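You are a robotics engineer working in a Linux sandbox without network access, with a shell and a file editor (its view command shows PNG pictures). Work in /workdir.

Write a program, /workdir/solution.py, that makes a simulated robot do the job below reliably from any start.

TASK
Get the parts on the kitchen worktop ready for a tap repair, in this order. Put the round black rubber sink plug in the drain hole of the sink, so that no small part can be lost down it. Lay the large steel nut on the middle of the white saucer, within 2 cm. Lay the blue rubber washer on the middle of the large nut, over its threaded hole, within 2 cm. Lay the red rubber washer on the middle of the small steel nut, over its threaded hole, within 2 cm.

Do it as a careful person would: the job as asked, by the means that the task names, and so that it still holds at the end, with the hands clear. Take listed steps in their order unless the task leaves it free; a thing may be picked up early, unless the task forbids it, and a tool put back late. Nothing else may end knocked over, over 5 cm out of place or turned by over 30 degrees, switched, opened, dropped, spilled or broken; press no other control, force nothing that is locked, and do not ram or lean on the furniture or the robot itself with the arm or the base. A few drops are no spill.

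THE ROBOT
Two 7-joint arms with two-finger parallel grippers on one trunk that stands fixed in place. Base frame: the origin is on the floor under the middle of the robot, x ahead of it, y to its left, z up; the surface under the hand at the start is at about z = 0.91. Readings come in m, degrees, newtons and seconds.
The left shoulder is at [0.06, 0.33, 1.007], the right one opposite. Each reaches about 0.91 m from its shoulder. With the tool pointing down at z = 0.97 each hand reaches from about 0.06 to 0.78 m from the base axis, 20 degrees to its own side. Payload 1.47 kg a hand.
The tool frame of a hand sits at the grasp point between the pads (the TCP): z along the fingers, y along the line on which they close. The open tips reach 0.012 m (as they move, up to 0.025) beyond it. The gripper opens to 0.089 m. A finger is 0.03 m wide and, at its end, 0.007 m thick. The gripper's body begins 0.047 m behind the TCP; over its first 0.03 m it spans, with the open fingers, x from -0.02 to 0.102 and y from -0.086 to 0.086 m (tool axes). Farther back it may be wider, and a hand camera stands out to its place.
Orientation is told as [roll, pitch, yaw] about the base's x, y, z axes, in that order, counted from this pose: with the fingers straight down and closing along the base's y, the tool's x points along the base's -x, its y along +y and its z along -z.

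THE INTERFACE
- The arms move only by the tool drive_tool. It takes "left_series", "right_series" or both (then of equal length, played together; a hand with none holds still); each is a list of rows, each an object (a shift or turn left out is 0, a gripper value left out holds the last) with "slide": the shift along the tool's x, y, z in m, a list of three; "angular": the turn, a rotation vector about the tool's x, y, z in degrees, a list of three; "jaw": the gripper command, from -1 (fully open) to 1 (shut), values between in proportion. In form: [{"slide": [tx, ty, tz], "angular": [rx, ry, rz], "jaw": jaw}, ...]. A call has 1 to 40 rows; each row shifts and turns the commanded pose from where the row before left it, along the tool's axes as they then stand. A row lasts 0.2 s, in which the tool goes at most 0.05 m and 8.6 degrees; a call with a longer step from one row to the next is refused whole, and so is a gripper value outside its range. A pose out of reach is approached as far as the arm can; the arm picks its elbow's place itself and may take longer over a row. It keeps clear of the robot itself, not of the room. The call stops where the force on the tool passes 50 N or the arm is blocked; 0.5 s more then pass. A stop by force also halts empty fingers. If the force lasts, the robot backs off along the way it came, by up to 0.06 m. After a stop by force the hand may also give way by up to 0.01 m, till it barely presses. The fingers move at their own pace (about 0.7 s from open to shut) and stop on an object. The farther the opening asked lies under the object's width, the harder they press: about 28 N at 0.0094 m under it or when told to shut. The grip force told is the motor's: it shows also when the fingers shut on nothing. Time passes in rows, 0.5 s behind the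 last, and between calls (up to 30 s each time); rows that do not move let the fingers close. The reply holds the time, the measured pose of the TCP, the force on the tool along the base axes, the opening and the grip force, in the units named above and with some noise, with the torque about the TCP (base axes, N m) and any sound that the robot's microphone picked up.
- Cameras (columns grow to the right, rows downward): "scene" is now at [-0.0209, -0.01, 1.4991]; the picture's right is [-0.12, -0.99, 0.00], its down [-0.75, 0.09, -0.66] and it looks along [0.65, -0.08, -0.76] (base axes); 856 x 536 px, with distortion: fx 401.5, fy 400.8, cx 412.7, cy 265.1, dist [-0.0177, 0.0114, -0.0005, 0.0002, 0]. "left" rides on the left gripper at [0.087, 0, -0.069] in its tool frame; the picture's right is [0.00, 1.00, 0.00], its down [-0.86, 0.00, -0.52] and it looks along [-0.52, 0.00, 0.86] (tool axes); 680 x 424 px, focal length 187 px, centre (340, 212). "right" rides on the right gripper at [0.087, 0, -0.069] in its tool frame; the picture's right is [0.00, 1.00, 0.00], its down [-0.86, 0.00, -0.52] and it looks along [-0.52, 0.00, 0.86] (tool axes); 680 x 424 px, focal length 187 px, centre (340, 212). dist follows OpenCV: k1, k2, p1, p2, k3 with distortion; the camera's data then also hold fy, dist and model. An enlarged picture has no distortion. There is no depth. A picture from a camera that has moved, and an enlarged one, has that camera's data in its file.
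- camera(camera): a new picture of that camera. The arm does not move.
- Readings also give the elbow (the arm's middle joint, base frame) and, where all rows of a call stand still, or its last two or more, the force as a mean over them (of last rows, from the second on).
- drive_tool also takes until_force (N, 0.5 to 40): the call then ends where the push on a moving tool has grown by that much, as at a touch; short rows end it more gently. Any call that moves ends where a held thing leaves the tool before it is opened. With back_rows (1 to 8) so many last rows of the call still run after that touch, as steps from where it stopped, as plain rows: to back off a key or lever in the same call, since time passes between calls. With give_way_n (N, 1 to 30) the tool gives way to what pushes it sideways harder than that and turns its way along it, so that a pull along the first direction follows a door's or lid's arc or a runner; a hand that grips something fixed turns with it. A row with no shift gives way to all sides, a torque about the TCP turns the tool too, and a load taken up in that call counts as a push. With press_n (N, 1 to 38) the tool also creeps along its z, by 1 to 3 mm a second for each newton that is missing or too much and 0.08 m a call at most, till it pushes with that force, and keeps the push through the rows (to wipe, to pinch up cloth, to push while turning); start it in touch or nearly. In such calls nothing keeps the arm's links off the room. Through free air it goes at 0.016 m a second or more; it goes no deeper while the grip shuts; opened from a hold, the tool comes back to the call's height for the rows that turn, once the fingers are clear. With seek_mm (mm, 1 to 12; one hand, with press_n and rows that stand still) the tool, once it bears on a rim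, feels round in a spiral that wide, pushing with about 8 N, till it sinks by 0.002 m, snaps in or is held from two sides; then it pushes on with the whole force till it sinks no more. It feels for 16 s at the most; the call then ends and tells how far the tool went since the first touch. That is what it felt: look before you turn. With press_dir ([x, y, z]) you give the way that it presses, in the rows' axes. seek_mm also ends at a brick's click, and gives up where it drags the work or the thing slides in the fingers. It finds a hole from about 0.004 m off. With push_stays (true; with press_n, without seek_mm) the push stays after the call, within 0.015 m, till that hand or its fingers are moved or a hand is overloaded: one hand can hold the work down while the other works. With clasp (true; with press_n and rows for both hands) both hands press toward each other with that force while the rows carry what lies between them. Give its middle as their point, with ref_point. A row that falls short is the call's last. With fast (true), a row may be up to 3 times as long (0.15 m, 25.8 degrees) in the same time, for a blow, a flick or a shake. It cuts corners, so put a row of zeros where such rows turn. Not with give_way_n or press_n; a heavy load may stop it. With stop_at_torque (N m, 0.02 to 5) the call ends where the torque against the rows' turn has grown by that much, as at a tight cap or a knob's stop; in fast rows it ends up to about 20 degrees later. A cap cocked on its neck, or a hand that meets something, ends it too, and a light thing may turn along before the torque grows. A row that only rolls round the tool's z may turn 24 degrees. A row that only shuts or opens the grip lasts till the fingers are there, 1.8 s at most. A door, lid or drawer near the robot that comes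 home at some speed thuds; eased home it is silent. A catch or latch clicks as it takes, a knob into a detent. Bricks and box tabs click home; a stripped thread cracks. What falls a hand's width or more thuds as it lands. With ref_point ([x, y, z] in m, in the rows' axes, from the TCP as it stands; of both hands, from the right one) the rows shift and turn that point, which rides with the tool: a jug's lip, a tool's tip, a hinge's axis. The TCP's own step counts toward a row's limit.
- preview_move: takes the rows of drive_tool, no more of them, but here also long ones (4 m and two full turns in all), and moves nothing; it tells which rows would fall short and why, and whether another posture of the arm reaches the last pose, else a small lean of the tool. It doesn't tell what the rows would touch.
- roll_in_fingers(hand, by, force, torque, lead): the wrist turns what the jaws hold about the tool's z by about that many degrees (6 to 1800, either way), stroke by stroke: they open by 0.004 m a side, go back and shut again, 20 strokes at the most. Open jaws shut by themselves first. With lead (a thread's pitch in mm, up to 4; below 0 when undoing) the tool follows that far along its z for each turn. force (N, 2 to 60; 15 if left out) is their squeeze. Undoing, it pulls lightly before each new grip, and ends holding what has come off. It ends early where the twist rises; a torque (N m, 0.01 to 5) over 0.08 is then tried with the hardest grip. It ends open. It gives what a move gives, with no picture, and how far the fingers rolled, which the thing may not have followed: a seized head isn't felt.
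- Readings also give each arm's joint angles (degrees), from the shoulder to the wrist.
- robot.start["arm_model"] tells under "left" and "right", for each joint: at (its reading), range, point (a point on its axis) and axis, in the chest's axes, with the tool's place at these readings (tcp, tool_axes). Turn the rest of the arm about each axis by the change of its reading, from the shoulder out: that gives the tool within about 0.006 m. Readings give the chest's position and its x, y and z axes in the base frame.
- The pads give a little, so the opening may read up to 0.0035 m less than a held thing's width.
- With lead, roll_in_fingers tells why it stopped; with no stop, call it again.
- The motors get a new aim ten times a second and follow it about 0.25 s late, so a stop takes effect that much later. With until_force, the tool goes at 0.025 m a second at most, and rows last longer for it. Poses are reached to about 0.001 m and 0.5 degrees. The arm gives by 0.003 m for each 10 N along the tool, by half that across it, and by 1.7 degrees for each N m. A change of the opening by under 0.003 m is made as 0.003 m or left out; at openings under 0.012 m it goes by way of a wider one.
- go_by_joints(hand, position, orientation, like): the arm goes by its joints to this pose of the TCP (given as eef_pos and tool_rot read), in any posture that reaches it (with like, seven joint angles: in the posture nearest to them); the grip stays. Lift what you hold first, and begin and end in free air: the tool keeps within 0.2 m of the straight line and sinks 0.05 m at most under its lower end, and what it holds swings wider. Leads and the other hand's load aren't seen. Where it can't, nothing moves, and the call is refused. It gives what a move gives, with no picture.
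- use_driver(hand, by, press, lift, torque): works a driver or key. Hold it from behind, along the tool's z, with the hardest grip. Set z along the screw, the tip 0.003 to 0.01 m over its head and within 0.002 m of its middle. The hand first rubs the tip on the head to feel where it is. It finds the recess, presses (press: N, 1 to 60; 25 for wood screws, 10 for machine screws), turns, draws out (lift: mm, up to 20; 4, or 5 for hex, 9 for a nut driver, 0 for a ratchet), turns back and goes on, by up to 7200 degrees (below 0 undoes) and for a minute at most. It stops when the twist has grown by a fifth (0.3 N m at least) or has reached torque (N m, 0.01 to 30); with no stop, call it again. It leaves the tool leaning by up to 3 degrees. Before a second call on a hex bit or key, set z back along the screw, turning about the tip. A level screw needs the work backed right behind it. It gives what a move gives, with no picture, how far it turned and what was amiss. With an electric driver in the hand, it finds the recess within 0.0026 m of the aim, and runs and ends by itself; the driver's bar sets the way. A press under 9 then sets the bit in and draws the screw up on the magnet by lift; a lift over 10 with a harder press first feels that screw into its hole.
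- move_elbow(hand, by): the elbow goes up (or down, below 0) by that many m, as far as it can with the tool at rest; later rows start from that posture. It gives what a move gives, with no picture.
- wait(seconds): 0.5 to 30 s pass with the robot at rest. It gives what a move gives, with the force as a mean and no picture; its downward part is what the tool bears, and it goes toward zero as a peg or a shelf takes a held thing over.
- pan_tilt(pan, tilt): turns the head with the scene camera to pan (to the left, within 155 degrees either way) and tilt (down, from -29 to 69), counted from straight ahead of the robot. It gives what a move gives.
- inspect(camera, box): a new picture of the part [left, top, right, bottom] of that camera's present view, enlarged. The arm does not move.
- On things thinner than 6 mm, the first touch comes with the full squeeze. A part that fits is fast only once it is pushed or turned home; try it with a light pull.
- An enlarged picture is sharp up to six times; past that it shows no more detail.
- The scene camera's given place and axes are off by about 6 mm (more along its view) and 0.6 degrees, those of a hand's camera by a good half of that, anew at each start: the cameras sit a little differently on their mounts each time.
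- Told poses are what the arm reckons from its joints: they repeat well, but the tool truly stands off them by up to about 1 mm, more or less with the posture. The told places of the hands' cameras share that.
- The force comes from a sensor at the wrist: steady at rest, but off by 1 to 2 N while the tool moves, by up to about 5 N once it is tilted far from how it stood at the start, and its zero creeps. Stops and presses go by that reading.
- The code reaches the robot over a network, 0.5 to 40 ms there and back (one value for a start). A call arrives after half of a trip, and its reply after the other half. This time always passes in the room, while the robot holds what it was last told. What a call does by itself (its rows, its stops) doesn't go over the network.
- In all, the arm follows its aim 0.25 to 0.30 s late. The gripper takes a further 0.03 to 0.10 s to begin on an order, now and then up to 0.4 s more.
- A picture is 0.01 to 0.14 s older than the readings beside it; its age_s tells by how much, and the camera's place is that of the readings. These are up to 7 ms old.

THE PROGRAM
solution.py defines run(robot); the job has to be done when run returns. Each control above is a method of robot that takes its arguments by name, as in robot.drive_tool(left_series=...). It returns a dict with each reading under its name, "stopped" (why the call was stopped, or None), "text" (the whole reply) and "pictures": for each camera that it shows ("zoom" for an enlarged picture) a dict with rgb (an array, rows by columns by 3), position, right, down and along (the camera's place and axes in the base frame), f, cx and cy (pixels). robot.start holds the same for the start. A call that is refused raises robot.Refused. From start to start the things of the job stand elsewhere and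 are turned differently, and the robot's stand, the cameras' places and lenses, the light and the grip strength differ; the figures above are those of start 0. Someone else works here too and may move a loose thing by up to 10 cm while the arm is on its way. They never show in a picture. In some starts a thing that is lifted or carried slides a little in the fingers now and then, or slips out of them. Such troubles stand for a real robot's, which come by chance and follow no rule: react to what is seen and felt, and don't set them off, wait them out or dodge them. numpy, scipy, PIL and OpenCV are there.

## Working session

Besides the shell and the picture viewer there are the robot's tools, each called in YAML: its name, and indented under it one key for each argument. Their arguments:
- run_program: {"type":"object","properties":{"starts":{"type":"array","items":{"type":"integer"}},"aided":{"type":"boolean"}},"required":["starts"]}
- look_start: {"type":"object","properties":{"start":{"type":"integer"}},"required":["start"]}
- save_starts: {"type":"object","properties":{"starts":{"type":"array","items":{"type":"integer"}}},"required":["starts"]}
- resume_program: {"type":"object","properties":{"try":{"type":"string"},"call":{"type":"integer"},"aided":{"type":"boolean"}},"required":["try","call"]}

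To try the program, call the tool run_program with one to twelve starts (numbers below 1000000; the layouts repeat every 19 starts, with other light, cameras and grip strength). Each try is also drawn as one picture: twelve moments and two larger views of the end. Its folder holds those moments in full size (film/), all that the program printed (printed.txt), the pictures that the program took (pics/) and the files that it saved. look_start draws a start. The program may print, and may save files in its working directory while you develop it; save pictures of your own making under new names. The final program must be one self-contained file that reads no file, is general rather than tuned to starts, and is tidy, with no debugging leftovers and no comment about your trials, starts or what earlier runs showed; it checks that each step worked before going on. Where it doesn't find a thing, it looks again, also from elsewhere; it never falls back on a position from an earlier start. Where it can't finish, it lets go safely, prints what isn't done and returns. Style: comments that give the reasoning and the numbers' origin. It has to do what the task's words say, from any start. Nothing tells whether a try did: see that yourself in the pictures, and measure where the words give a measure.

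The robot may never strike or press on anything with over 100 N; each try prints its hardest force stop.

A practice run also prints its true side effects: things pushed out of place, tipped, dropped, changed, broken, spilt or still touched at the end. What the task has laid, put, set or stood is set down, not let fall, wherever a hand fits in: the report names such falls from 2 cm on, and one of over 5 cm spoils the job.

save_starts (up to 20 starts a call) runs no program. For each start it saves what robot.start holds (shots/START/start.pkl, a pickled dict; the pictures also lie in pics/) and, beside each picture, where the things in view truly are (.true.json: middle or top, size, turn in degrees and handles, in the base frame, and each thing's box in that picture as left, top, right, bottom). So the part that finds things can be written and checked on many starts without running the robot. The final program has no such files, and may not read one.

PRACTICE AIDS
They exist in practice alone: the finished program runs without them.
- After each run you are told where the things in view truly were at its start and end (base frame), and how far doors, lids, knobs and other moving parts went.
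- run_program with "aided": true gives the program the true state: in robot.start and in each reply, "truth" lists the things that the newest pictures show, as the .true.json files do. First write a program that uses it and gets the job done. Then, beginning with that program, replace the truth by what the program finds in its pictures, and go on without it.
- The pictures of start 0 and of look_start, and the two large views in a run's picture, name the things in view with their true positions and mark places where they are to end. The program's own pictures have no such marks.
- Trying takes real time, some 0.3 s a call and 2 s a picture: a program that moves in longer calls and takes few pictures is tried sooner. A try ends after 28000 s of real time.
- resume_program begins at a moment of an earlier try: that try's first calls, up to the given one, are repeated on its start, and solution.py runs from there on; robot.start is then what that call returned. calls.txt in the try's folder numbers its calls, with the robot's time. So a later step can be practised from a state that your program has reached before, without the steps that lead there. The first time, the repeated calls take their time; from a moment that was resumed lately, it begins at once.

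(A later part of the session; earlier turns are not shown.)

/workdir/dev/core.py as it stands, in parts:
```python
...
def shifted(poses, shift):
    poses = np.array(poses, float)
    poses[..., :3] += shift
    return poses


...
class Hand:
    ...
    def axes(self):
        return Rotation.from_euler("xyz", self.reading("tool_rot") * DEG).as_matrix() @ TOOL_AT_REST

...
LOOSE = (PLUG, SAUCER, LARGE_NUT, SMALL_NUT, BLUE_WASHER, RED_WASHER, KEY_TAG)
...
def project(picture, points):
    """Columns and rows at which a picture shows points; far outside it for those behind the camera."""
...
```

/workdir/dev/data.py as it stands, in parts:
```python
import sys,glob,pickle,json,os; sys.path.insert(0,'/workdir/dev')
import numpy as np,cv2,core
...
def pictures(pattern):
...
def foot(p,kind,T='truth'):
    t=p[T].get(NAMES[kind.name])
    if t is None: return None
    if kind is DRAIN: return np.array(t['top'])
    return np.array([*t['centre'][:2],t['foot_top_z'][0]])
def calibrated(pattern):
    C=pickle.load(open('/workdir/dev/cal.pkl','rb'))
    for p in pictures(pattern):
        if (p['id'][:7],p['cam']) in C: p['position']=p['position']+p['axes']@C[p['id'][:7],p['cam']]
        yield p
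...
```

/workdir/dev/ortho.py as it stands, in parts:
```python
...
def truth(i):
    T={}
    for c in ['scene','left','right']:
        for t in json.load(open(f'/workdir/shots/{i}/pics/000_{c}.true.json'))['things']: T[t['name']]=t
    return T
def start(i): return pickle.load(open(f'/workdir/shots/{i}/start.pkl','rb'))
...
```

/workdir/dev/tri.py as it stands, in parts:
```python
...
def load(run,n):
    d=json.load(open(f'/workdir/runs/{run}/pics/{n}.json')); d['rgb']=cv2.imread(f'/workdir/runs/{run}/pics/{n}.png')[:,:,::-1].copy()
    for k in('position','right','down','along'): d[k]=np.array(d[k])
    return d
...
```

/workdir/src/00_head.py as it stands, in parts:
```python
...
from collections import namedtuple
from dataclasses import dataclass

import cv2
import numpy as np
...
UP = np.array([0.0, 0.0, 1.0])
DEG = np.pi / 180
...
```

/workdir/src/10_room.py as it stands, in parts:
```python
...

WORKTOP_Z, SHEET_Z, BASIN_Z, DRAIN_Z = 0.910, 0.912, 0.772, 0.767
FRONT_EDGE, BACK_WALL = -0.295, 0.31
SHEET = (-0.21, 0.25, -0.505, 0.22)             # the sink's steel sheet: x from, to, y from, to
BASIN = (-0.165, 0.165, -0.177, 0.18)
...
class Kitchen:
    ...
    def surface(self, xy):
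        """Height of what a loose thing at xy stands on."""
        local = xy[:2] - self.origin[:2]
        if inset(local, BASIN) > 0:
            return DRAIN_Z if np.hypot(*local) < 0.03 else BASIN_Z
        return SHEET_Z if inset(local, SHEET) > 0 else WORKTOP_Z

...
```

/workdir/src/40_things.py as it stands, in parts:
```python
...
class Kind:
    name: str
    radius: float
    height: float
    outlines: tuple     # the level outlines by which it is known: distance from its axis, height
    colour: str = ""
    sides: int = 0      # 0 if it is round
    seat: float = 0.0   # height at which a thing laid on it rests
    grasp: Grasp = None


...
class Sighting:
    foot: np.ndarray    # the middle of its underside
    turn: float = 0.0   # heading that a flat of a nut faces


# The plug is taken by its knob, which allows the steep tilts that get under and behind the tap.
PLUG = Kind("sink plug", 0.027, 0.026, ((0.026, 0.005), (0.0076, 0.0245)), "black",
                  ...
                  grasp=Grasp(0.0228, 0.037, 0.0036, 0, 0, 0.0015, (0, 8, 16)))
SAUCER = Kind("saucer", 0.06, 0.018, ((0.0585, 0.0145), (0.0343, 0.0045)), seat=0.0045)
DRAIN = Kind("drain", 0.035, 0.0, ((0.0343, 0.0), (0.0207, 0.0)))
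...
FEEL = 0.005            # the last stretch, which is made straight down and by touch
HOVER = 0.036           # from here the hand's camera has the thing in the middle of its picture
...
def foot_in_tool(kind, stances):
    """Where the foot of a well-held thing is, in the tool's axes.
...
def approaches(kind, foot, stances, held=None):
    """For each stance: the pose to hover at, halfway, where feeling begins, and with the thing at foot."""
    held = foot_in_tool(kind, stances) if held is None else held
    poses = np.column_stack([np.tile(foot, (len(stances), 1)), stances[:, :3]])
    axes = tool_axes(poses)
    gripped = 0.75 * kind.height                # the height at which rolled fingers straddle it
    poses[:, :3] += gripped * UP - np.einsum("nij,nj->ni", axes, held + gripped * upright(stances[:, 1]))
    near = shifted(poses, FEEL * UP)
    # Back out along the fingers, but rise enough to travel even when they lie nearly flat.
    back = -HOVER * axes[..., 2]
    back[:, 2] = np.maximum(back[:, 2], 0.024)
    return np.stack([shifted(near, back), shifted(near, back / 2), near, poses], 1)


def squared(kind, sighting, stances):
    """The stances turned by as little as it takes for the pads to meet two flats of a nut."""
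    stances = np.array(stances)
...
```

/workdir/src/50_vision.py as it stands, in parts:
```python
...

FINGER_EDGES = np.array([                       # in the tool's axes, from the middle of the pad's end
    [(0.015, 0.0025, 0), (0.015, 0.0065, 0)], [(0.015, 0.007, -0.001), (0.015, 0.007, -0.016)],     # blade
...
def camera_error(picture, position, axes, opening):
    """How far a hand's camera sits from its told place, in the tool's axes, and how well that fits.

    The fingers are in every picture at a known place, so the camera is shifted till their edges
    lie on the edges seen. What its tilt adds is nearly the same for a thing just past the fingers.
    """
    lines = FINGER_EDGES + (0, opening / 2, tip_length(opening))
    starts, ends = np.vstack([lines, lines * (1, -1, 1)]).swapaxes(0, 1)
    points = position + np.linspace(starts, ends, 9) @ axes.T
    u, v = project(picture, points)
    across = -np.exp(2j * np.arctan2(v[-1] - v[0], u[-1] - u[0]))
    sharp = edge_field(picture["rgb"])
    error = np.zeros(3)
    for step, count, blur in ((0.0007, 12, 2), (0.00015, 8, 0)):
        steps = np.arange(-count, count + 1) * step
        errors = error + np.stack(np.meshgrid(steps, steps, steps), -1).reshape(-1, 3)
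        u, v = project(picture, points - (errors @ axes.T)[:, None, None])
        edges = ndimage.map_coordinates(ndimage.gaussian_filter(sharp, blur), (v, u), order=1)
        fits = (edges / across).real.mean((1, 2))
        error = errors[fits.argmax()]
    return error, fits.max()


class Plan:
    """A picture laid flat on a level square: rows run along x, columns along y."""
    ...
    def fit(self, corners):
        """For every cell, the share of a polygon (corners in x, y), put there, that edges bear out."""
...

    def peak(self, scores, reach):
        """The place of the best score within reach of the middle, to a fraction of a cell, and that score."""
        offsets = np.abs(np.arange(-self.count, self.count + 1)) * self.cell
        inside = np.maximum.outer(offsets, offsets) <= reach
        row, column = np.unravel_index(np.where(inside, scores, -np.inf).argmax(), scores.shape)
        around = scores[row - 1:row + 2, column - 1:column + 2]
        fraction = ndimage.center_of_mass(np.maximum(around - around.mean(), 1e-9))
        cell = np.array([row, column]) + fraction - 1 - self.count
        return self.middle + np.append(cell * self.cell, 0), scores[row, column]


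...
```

```bash
cd /workdir && cat > dev/va.py <<'E'
import pickle,sys,numpy as np,collections
np.set_printoptions(suppress=True,linewidth=200,precision=2)
R=sum((pickle.load(open(f,'rb')) for f in sys.argv[1:]),[])
for n in sorted({c['kind'] for c in R}):
    C=[c for c in R if c['kind']==n]; G=collections.defaultdict(list)
    for c in C: G[c['id']].append(c)
    T=[];F=[];M=[]
    for i,cs in G.items():
        t=cs[0]['true']; tol=.025 if cs[0]['cam']=='scene' or cs[0]['reach']>.1 else .012
        def on(c):
            if t is None: return False
            ray=t-c['eye']; q=c['eye']+ray*(c['pos'][2]-c['eye'][2])/ray[2]
            return np.linalg.norm(q-c['pos'])<tol
        good=[c for c in cs if on(c)]
        inr=t is not None and np.abs(t-cs[0]['around'])[:2].max()<cs[0]['reach'] and abs(t[2]-cs[0]['around'][2])<.004
        if good and inr: T.append(max(good,key=lambda c:c['fine']))
        elif inr: M.append((i,cs[0]['reach']))
        F+=[c for c in cs if not on(c)]
    f=lambda c:f"{c['id']} r{c['reach']} {c['parts']} {c['col'].astype(int)} px{c['px']:.0f}"
    print('==',n,len(T),'missed',M)
    for c in sorted(T,key=lambda c:c['fine'])[:5]: print('   T',f(c))
    for c in sorted(F,key=lambda c:-c['fine'])[:5]: print('   F',f(c))
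    col=np.array([c['col'] for c in T]);ch=col/col.sum(1,keepdims=True);print('   chroma',ch.min(0),ch.max(0),'lum',col.mean(1).min(),col.mean(1).max())
E
python3 dev/va.py /tmp/a.pkl /tmp/b.pkl
```

```text
== blue washer 44 missed [('014_197/049', 0.17), ('014_197/081', 0.17)]
   T 014_190/043 r0.17 [0.58 0.88] [110 159 232] px38
   T 014_191/099 r0.03 [0.84 0.7 ] [ 58  82 127] px88
   T 014_198/099 r0.03 [0.82 0.73] [ 50  69 101] px87
   T 014_193/098 r0.03 [0.82 0.73] [ 53  78 118] px87
   T 014_194/087 r0.17 [0.76 0.8 ] [ 68  98 151] px37
   F 014_195/054 r0.06 [0.21 0.84] [255 255 255] px92
   F 014_195/054 r0.06 [0.21 0.84] [255 255 255] px92
   F 014_195/057 r0.06 [0.22 0.83] [237 242 243] px92
   F 014_195/057 r0.06 [0.22 0.83] [237 242 243] px92
   F 014_190/052 r0.06 [0.17 0.82] [255 255 255] px96
   chroma [0.2  0.31 0.45] [0.23 0.32 0.49] lum 67.16666666666667 167.5
== drain 22 missed []
   T 014_194/033 r0.03 [0.31 0.69] [97 93 75] px169
   T 014_194/034 r0.03 [0.31 0.69] [97 94 75] px169
   T 012__18/059 r0.03 [0.36 0.7 ] [87 81 70] px142
   T 012__18/060 r0.03 [0.34 0.72] [82 76 68] px142
   T 014_195/035 r0.03 [0.35 0.73] [95 84 71] px135
   F 014_196/035 r0.03 [0.09 0.29] [27 26 21] px214
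   F 014_196/034 r0.03 [0.08 0.29] [24 24 19] px214
   F 014_196/035 r0.03 [0.01 0.31] [63 62 53] px214
   F 014_196/034 r0.03 [0.01 0.31] [59 57 49] px214
   F 014_191/034 r0.03 [0.14 0.16] [56 54 47] px131
   chroma [0.34 0.34 0.28] [0.38 0.36 0.32] lum 75.5 186.5
== key tag 19 missed [('014_190/077', 0.06), ('014_190/079', 0.06), ('014_190/119', 0.06), ('014_190/121', 0.06), ('014_190/131', 0.06), ('014_190/133', 0.06), ('014_199/106', 0.17)]
   T 014_192/081 r0.06 [0.22] [105 170  80] px97
   T 014_192/083 r0.06 [0.25] [100 163  75] px96
   T 014_199/053 r0.17 [0.35] [48 49 45] px37
   T 014_194/133 r0.06 [0.38] [137 210  97] px88
   T 014_194/124 r0.06 [0.4] [158 238 113] px83
   F 012__18/071 r0.17 [0.83] [123 188  87] px41
   F 014_192/101 r0.06 [0.53] [43 60 51] px78
   F 014_192/101 r0.06 [0.53] [43 60 51] px78
   F 014_199/104 r0.06 [0.52] [42 59 55] px76
   F 012__18/134 r0.06 [0.5] [66 72 59] px72
   chroma [0.28 0.34 0.22] [0.34 0.49 0.32] lum 47.833333333333336 169.83333333333334
== large nut 59 missed [('014_191/045', 0.17)]
   T 014_199/053 r0.17 [0.52 0.62] [142 135 118] px34
   T 014_195/054 r0.03 [0.36 0.91] [255 255 255] px76
   T 014_199/095 r0.03 [0.54 0.73] [201 216 216] px68
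   T 014_195/057 r0.03 [0.38 0.89] [237 242 244] px76
   T 014_199/096 r0.03 [0.55 0.74] [200 214 215] px68
   F 014_192/045 r0.17 [0.18 0.48] [31 31 28] px26
   F 014_192/045 r0.17 [0.18 0.48] [31 31 28] px26
   F 014_194/045 r0.17 [0.19 0.47] [44 42 40] px27
   F 014_194/045 r0.17 [0.19 0.47] [44 42 40] px27
   F 014_198/045 r0.17 [-0.    0.66] [ 50  71 109] px31
   chroma [0.32 0.33 0.28] [0.36 0.37 0.34] lum 43.833333333333336 255.0
== red washer 56 missed [('014_197/055', 0.06), ('014_197/057', 0.06), ('014_198/103', 0.17), ('014_199/053', 0.17), ('014_199/106', 0.17)]
   T 014_191/103 r0.17 [0.37 0.29] [141 105  93] px30
   T 014_190/117 r0.13 [0.32 0.41] [250 124 112] px15
   T 014_194/052 r0.06 [0.4  0.45] [245 112 100] px67
   T 014_194/054 r0.06 [0.42 0.52] [255 129 116] px67
   T 014_190/128 r0.17 [0.46 0.75] [120  49  43] px32
   F 014_199/123 r0.17 [0.26 0.6 ] [52 56 52] px16
   F 014_192/124 r0.03 [0.12 0.71] [56 55 51] px64
   F 014_192/124 r0.03 [0.12 0.71] [56 55 51] px64
   F 014_195/054 r0.06 [0.19 0.62] [254 255 255] px63
   F 014_195/054 r0.06 [0.19 0.62] [254 255 255] px63
   chroma [0.42 0.2  0.17] [0.63 0.31 0.28] lum 68.0 187.16666666666666
== saucer 70 missed [('014_194/073', 0.06)]
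   T 012__18/071 r0.17 [0.02 0.14] [34 32 27] px152
   T 014_194/110 r0.06 [0.01 0.29] [227 221 201] px370
   T 014_194/101 r0.06 [0.08 0.29] [225 221 200] px354
   T 014_194/102 r0.06 [0.08 0.29] [218 212 193] px355
   T 014_190/043 r0.17 [0.4  0.12] [206 218 190] px130
   F 014_196/035 r0.06 [0.01 0.56] [46 45 37] px367
   F 014_196/034 r0.06 [0.01 0.56] [42 41 35] px367
   F 014_191/045 r0.17 [0.37 0.18] [173 160 141] px121
   F 014_191/045 r0.17 [0.37 0.18] [173 160 141] px121
   F 014_194/045 r0.17 [0.28 0.21] [245 252 252] px111
   chroma [0.32 0.34 0.29] [0.36 0.35 0.34] lum 31.166666666666668 251.5
== sink plug 38 missed [('014_192/015', 0.2), ('014_194/015', 0.2), ('014_195/015', 0.2), ('012__18/015', 0.2), ('014_197/015', 0.2), ('014_198/015', 0.2), ('014_199/015', 0.2), ('014_199/021', 0.13)]
   T 014_191/015 r0.2 [0.38 0.  ] [41 40 39] px21
   T 014_196/022 r0.03 [0.7  0.38] [42 40 35] px181
   T 014_196/020 r0.03 [0.69 0.43] [45 44 40] px182
   T 014_198/044 r0.03 [0.6  0.78] [55 54 51] px151
   T 014_192/044 r0.03 [0.68 0.77] [44 45 40] px156
   F 014_194/015 r0.2 [0.15 0.63] [36 34 31] px16
   F 014_194/015 r0.2 [0.15 0.63] [36 34 31] px16
   F 014_199/021 r0.13 [0.28 0.44] [248 246 246] px37
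   F 014_196/015 r0.2 [0.06 0.51] [81 79 68] px20
   F 014_194/015 r0.2 [0.01 0.54] [ 90 101  60] px16
   chroma [0.33 0.33 0.23] [0.37 0.4  0.33] lum 14.333333333333334 59.5
== small nut 42 missed [('014_192/124', 0.06), ('012__18/156', 0.06), ('012__18/158', 0.06), ('014_197/049', 0.17)]
   T 014_194/133 r0.06 [0.12 0.27] [157  50  39] px50
   T 014_195/127 r0.06 [0.01 0.42] [198  68  60] px45
   T 012__18/176 r0.06 [0.01 0.43] [192  66  57] px42
   T 014_199/146 r0.06 [-0.01  0.51] [206  78  72] px49
   T 014_191/045 r0.17 [0.31 0.22] [53 57 30] px18
   F 014_199/084 r0.06 [0.19 0.52] [ 46  72 116] px63
   F 014_197/057 r0.06 [0.25 0.46] [142 144 145] px47
   F 014_192/124 r0.06 [0.11 0.59] [55 55 51] px46
   F 014_192/124 r0.06 [0.11 0.59] [55 55 51] px46
   F 014_199/086 r0.06 [0.18 0.51] [ 42  66 105] px63
   chroma [0.32 0.2  0.16] [0.64 0.42 0.34] lum 46.833333333333336 237.0
```

```bash
cd /workdir && cat > dev/show.py <<'E'
import sys; sys.path.insert(0,'/workdir/dev')
from data import *
ids=sys.argv[3:]; cols=int(sys.argv[1]); w=int(sys.argv[2]); ims=[]
P={p['id']:p for r in sorted({i[:7] for i in ids}) for p in calibrated(r[:3]+'_start'+r[3:].strip('_')) if p['id'] in ids}
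for i in ids:
    p=P[i]; im=(255*(p['rgb']/255)**0.7).astype('u1')[:,:,::-1].copy()
    for k in LOOSE:
        f=foot(p,k) if 'truth' in p else None
        if f is not None:
            u,v=project(p,f)
            if abs(u)<2000 and abs(v)<2000: cv2.putText(im,k.name[:2],(int(u),int(v)),0,0.5,(255,0,255),1)
    im=cv2.resize(im,(w,int(w*.625)),interpolation=cv2.INTER_AREA); cv2.putText(im,i,(4,14),0,0.45,(0,255,255),1); ims.append(im)
while len(ims)%cols: ims.append(ims[0]*0)
cv2.imwrite('/workdir/dev/t.png',np.vstack([np.hstack(ims[i:i+cols]) for i in range(0,len(ims),cols)]))
E
python3 dev/show.py 3 600 014_191/045 014_191/103 014_199/053 014_192/045 014_194/045 012__18/071 014_192/015 014_194/015 014_195/015 014_198/015 014_199/015 014_199/021
```

```text
(no output)
```

View /workdir/dev/t.png

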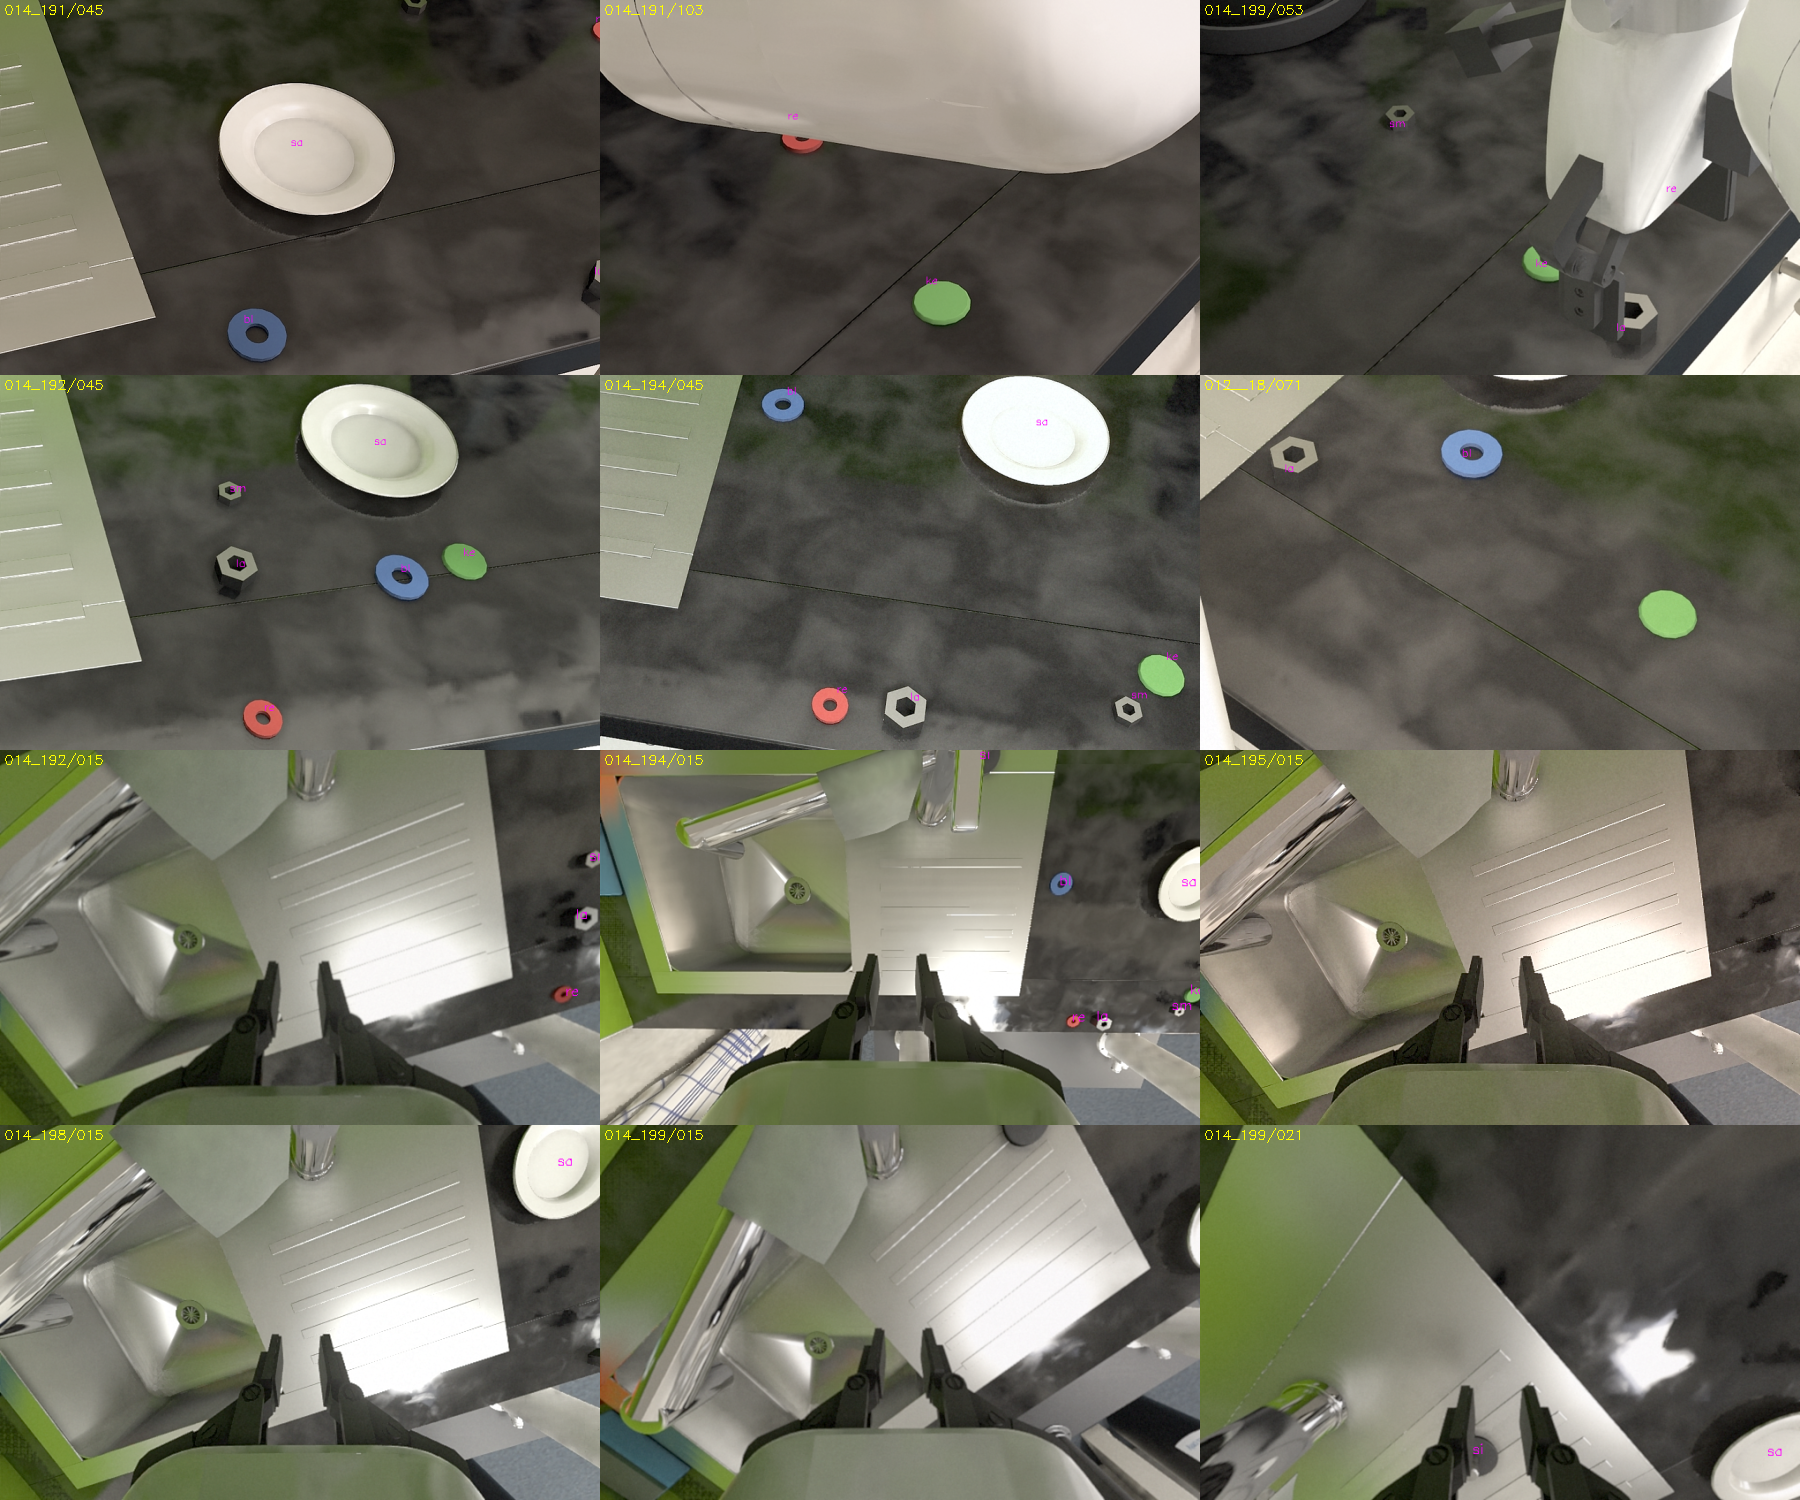

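```bash
cd /workdir && python3 - <<'E'
import re
s=open('src/50_vision.py').read()
a=s.index("    def peak(self")
s=s[:a]+'''    def peaks(self, scores, reach):
        """Yield the cells of the best scores within reach of the middle, and their exact offsets from it."""
        offsets = np.abs(np.arange(-self.count, self.count + 1)) * self.cell
        rest = np.where(np.maximum.outer(offsets, offsets) <= reach, scores, -np.inf)
        while rest.max() > -np.inf:
            row, column = np.unravel_index(rest.argmax(), rest.shape)
            around = scores[row - 1:row + 2, column - 1:column + 2]
            fraction = np.array(ndimage.center_of_mass(np.maximum(around - around.mean(), 1e-9))) - 1
            yield (row, column), np.append((fraction + (row, column) - self.count) * self.cell, 0)
            rest[max(row - 6, 0):row + 7, max(column - 6, 0):column + 7] = -np.inf


def polygon(distance, sides=0, turn=0.0):
    """Corners round the origin, with the sides at this distance; without sides, a circle."""
    sides = sides or 40
    angles = turn + (np.arange(sides) + 0.5) * 2 * np.pi / sides
    return distance / np.cos(np.pi / sides) * np.column_stack([np.cos(angles), np.sin(angles)])


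def matches(picture, kind, around, reach, cell, turns, sizes):
    """Yield the places where a picture has the outlines of a thing, the best fit first."""
    cell = max(cell, 0.7 * np.linalg.norm(around - picture["position"]) / picture["f"])
    distances, heights = np.transpose(kind.outlines)
    plans = [Plan(picture, around + height * UP, reach + 1.2 * kind.radius + 4 * cell, cell) for height in heights]
    shapes = [(turn, size) for turn in (turns if kind.sides else [0]) for size in sizes]
    # A long outline is less often matched by chance than a short one, so it weighs more.
    fits = np.array([np.average([plan.fit(polygon(size * distance, kind.sides, turn))
                                 for plan, distance in zip(plans, distances)], 0, np.sqrt(distances))
                     for turn, size in shapes])
    for (row, column), offset in plans[0].peaks(fits.max(0), reach):
        best = fits[:, row, column].argmax()
        yield Sighting(around + offset, *shapes[best], fits[best, row, column])


def has_colour(picture, kind, foot):
    """Whether the ring just inside the outer outline has the colour of the thing."""
    distance, height = kind.outlines[0]
    u, v = project(picture, foot + np.insert(polygon(0.75 * distance), 2, height, axis=1))
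    return COLOURS[kind.colour](*(np.median(ndimage.map_coordinates(channel, (v, u), order=0, mode="nearest"))
                                  for channel in np.moveaxis(picture["rgb"], 2, 0)))


def spot(picture, kind, around, reach, leeway=0.04):
    """The sighting of a thing that stands within reach of a point and level with it, or None.

    It may look larger or smaller by the leeway, as its distance is not exactly known.
    """
    def sizes(step):
        return 1 + step * np.arange(-int(leeway / step), int(leeway / step) + 1)

    rough = matches(picture, kind, around, reach, kind.radius / 16, np.arange(0, 60, 10) * DEG, sizes(0.05))
    fine = [next(matches(picture, kind, guess.foot, kind.radius / 7, kind.radius / 40,
                         guess.turn + np.arange(-6, 7, 3) * DEG, sizes(0.013)))
            for guess in islice(rough, 4) if guess.fit > LEAST_FIT / 2 and has_colour(picture, kind, guess.foot)]
    return max((sighting for sighting in fine if sighting.fit > LEAST_FIT), key=lambda s: s.fit, default=None)


def spot_sink(pictures, around, reach, cell):
    """The drain's x and y from the outlines of the sheet and the basin, and the fit summed over the pictures."""
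    plans = [Plan(picture, np.append(around, SHEET_Z), reach + 0.52, cell) for picture in pictures]
    fits = sum(share * plan.fit(np.array([(x0, y0), (x1, y0), (x1, y1), (x0, y1)])) for plan in plans
               for share, (x0, x1, y0, y1) in ((0.63, SHEET), (0.37, BASIN)))        # by their lengths
    cell, offset = next(plans[0].peaks(fits, reach))
    return around + offset[:2], fits[cell]


'''
s=s.replace('''FINGER_EDGES = np''','''LEAST_FIT = 0.4         # things in full view fit by 0.5 to 1, other shapes of their colour by 0.35 at most
COLOURS = {             # the rubber's own ratios are about 2; a camera's colour cast stays under 1.2
    "red": lambda r, g, b: r > 1.5 * max(g, b),
    "blue": lambda r, g, b: b > 1.5 * r,
    "green": lambda r, g, b: g > 1.3 * max(r, b),
    "black": lambda r, g, b: max(r, g, b) < 110,
    "white": lambda r, g, b: min(r, g, b) > 100,
    "steel": lambda r, g, b: r < 1.5 * g and b < 1.5 * r,
}
FINGER_EDGES = np''',1)
s=s.replace("points = position + np.linspace(starts, ends, 9) @ axes.T","points = position + np.linspace(starts, ends, 11)[1:-1] @ axes.T")
open('src/50_vision.py','w').write(s)
s=open('src/00_head.py').read()
s=s.replace("from dataclasses import dataclass\n","from dataclasses import dataclass\nfrom itertools import islice\n")
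open('src/00_head.py','w').write(s)
s=open('src/40_things.py').read()
s=s.replace('colour: str = ""','colour: str = "steel"').replace("(0.0343, 0.0045)), seat","(0.0343, 0.0045)), \"white\", seat")
s=s.replace("    turn: float = 0.0   # heading that a flat of a nut faces\n","    turn: float = 0.0   # heading that a flat of a nut faces\n    size: float = 1.0   # over 1 if it looks larger, and so is nearer, than was supposed\n    fit: float = 1.0    # share of its outlines that the picture bore out\n")
s=s.replace('''    held = foot_in_tool(kind, stances) if held is None else held
''','''    empty = held is None
    held = foot_in_tool(kind, stances) if empty else held
''')
s=s.replace('''    near = shifted(poses, FEEL * UP)
    # Back out along the fingers, but rise enough to travel even when they lie nearly flat.
    back = -HOVER * axes[..., 2]
    back[:, 2] = np.maximum(back[:, 2], 0.024)
    return np.stack([shifted(near, back), shifted(near, back / 2), near, poses], 1)
''','''    # Back out along the fingers, but rise enough to travel even when they lie nearly flat.
    back = -HOVER * axes[..., 2]
    back[:, 2] = np.maximum(back[:, 2], 0.024)
    hover = shifted(poses, FEEL * UP + back)
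    # A held thing may have slid down in the fingers, so feeling begins higher with one.
    near = shifted(poses, (1 if empty else 3) * FEEL * UP)
    return np.stack([hover, (hover + near) / 2, near, poses], 1)
''')
open('src/40_things.py','w').write(s)
s=open('src/10_room.py').read()
s=s.replace("WORKTOP_Z, SHEET_Z, BASIN_Z, DRAIN_Z = 0.910, 0.912, 0.772, 0.767","WORKTOP_Z, SHEET_Z, BASIN_Z = 0.910, 0.912, 0.767")
s=s.replace("return DRAIN_Z if np.hypot(*local) < 0.03 else BASIN_Z","return BASIN_Z").replace("DRAIN_Z","BASIN_Z")
open('src/10_room.py','w').write(s)
s=open('src/60_job.py').read().replace("DRAIN_Z","BASIN_Z")
open('src/60_job.py','w').write(s)
E
python3 dev/build.py; cat > dev/x.py <<'E'
import sys; sys.path.insert(0,'/workdir/dev')
from data import *
import ortho
for i in range(19):
    st=ortho.start(i); o=np.array(ortho.truth(i)['sink outlet']['top'][:2]); out=[]
    for pics in (list(st['pictures'].values()),[st['pictures']['scene']]):
        around=np.array([.55,.3])
        plans=[Plan(p,np.append(around,SHEET_Z),.9+.52,.006) for p in pics]
        fits=sum(share * plan.fit(np.array([(x0, y0), (x1, y0), (x1, y1), (x0, y1)])) for plan in plans for share, (x0, x1, y0, y1) in ((0.63, SHEET), (0.37, BASIN)))
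        pk=list(islice(plans[0].peaks(fits,.9),3))
        out.append(' '.join(f'{((around+of[:2]-o)*1000).round().astype(int)} {fits[c]:.2f}' for c,of in pk))
    print(i,o,*out,sep='  |  ')
for p in calibrated('01[24]'):
    if p['cam']!='scene' and p['f']<200 and int(p['id'][-3:])<18:
        o=np.array(p['T']['sink outlet']['top'][:2]); xy,f=spot_sink([p],o+.01,.03,.0015); print(p['id'],((xy-o)*1000).round(1),round(f,2))
E
python3 dev/x.py
```

```text
0  |  [0.525 0.295]  |  [-6  1] 1.29 [48  1] 0.89 [-5 40] 0.77  |  [ -8 -10] 0.52 [ 48 -11] 0.38 [-103   -9] 0.38
1  |  [0.525 0.345]  |  [-1 -3] 1.61 [49 -3] 1.05 [  0 -45] 1.01  |  [1 2] 0.64 [73  2] 0.41 [  1 -38] 0.39
2  |  [0.525 0.345]  |  [-1  1] 1.46 [50  1] 1.03 [  0 -39] 0.82  |  [2 2] 0.60 [74  2] 0.38 [ 2 41] 0.36
3  |  [0.525 0.345]  |  [-12   1] 0.96 [52  1] 0.72 [-81   0] 0.63  |  [-16   4] 0.59 [-16  45] 0.39 [-115    2] 0.36
4  |  [0.525 0.645]  |  [-5 -1] 1.19 [47 -1] 0.80 [-94  -2] 0.77  |  [-7  2] 0.51 [-98   1] 0.37 [-48   2] 0.36
5  |  [0.525 0.345]  |  [-4 -2] 1.25 [45 -2] 1.02 [ -5 -44] 0.76  |  [41  2] 0.35 [-8  3] 0.34 [  40 -123] 0.26
6  |  [0.525 0.345]  |  [-5 -2] 1.14 [47 -2] 0.78 [-5 45] 0.66  |  [ -7 -15] 0.46 [ 47 -16] 0.38 [-100  -15] 0.33
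7  |  [0.575 0.295]  |  [ 0 -4] 1.28 [ -1 -44] 0.81 [50 -4] 0.77  |  [-5 -2] 0.58 [58 -2] 0.38 [ -5 -44] 0.35
8  |  [0.525 0.345]  |  [ -3 -14] 0.99 [ 48 -14] 0.68 [-2 23] 0.66  |  [ -5 -16] 0.50 [-102  -15] 0.36 [ 48 -17] 0.32
9  |  [0.525 0.295]  |  [-7 -5] 1.35 [47 -6] 0.92 [-7 33] 0.82  |  [-10  -1] 0.61 [48 -1] 0.40 [-104   -1] 0.40
10  |  [0.525 0.345]  |  [-1  5] 1.19 [  0 -37] 0.78 [ 0 43] 0.77  |  [ 4 12] 0.59 [  3 -31] 0.38 [73 12] 0.37
11  |  [0.575 0.295]  |  [4 5] 0.92 [54  7] 0.62 [ 5 59] 0.59  |  [11 15] 0.64 [85 14] 0.39 [11 57] 0.39
12  |  [0.525 0.445]  |  [ 4 -6] 0.93 [-82  -7] 0.71 [ -83 -726] 0.67  |  [ 16 -10] 0.61 [16 32] 0.40 [ 63 -10] 0.37
13  |  [0.575 0.345]  |  [-3 -2] 1.37 [44 -2] 0.89 [-3 44] 0.88  |  [-3  4] 0.63 [-3 45] 0.42 [71  3] 0.40
14  |  [0.525 0.345]  |  [-5  0] 1.00 [42  0] 0.76 [-87  -1] 0.63  |  [-12 -15] 0.45 [ 37 -16] 0.39 [-107  -14] 0.38
15  |  [0.575 0.345]  |  [2 0] 1.04 [  1 -42] 0.64 [52  0] 0.60  |  [ 8 -2] 0.58 [  8 -42] 0.38 [ 8 40] 0.38
16  |  [0.575 0.345]  |  [-1 -2] 1.45 [-1 37] 0.88 [-89  -2] 0.87  |  [ 4 -1] 0.58 [ 5 40] 0.38 [-79  -1] 0.34
17  |  [0.525 0.345]  |  [ 1 -3] 1.08 [53 -3] 0.67 [  1 -45] 0.65  |  [ 1 -3] 0.43 [  1 -99] 0.32 [  1 -57] 0.28
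18  |  [0.525 0.945]  |  [-2  0] 0.65 [  -1 -325] 0.45 [  72 -326] 0.43  |  [ -96 -331] 0.23 [ -96 -448] 0.20 [  76 -450] 0.20
012__18/015 [3.9 4.3] 0.21
014_190/015 [ 5.4 -8. ] 0.18
014_191/015 [ 1.2 -5.9] 0.23
014_192/015 [ 3.5 -0.6] 0.26
014_193/017 [ 3.1 -0.3] 0.26
014_194/015 [  6.1 -12.5] 0.31
014_195/015 [ 7.1 -7.8] 0.2
014_196/015 [ 2.9 -2.8] 0.25
014_197/015 [ 2.8 -0.6] 0.24
014_198/015 [ 3.  -4.4] 0.26
014_199/015 [3.3 0.3] 0.2
```

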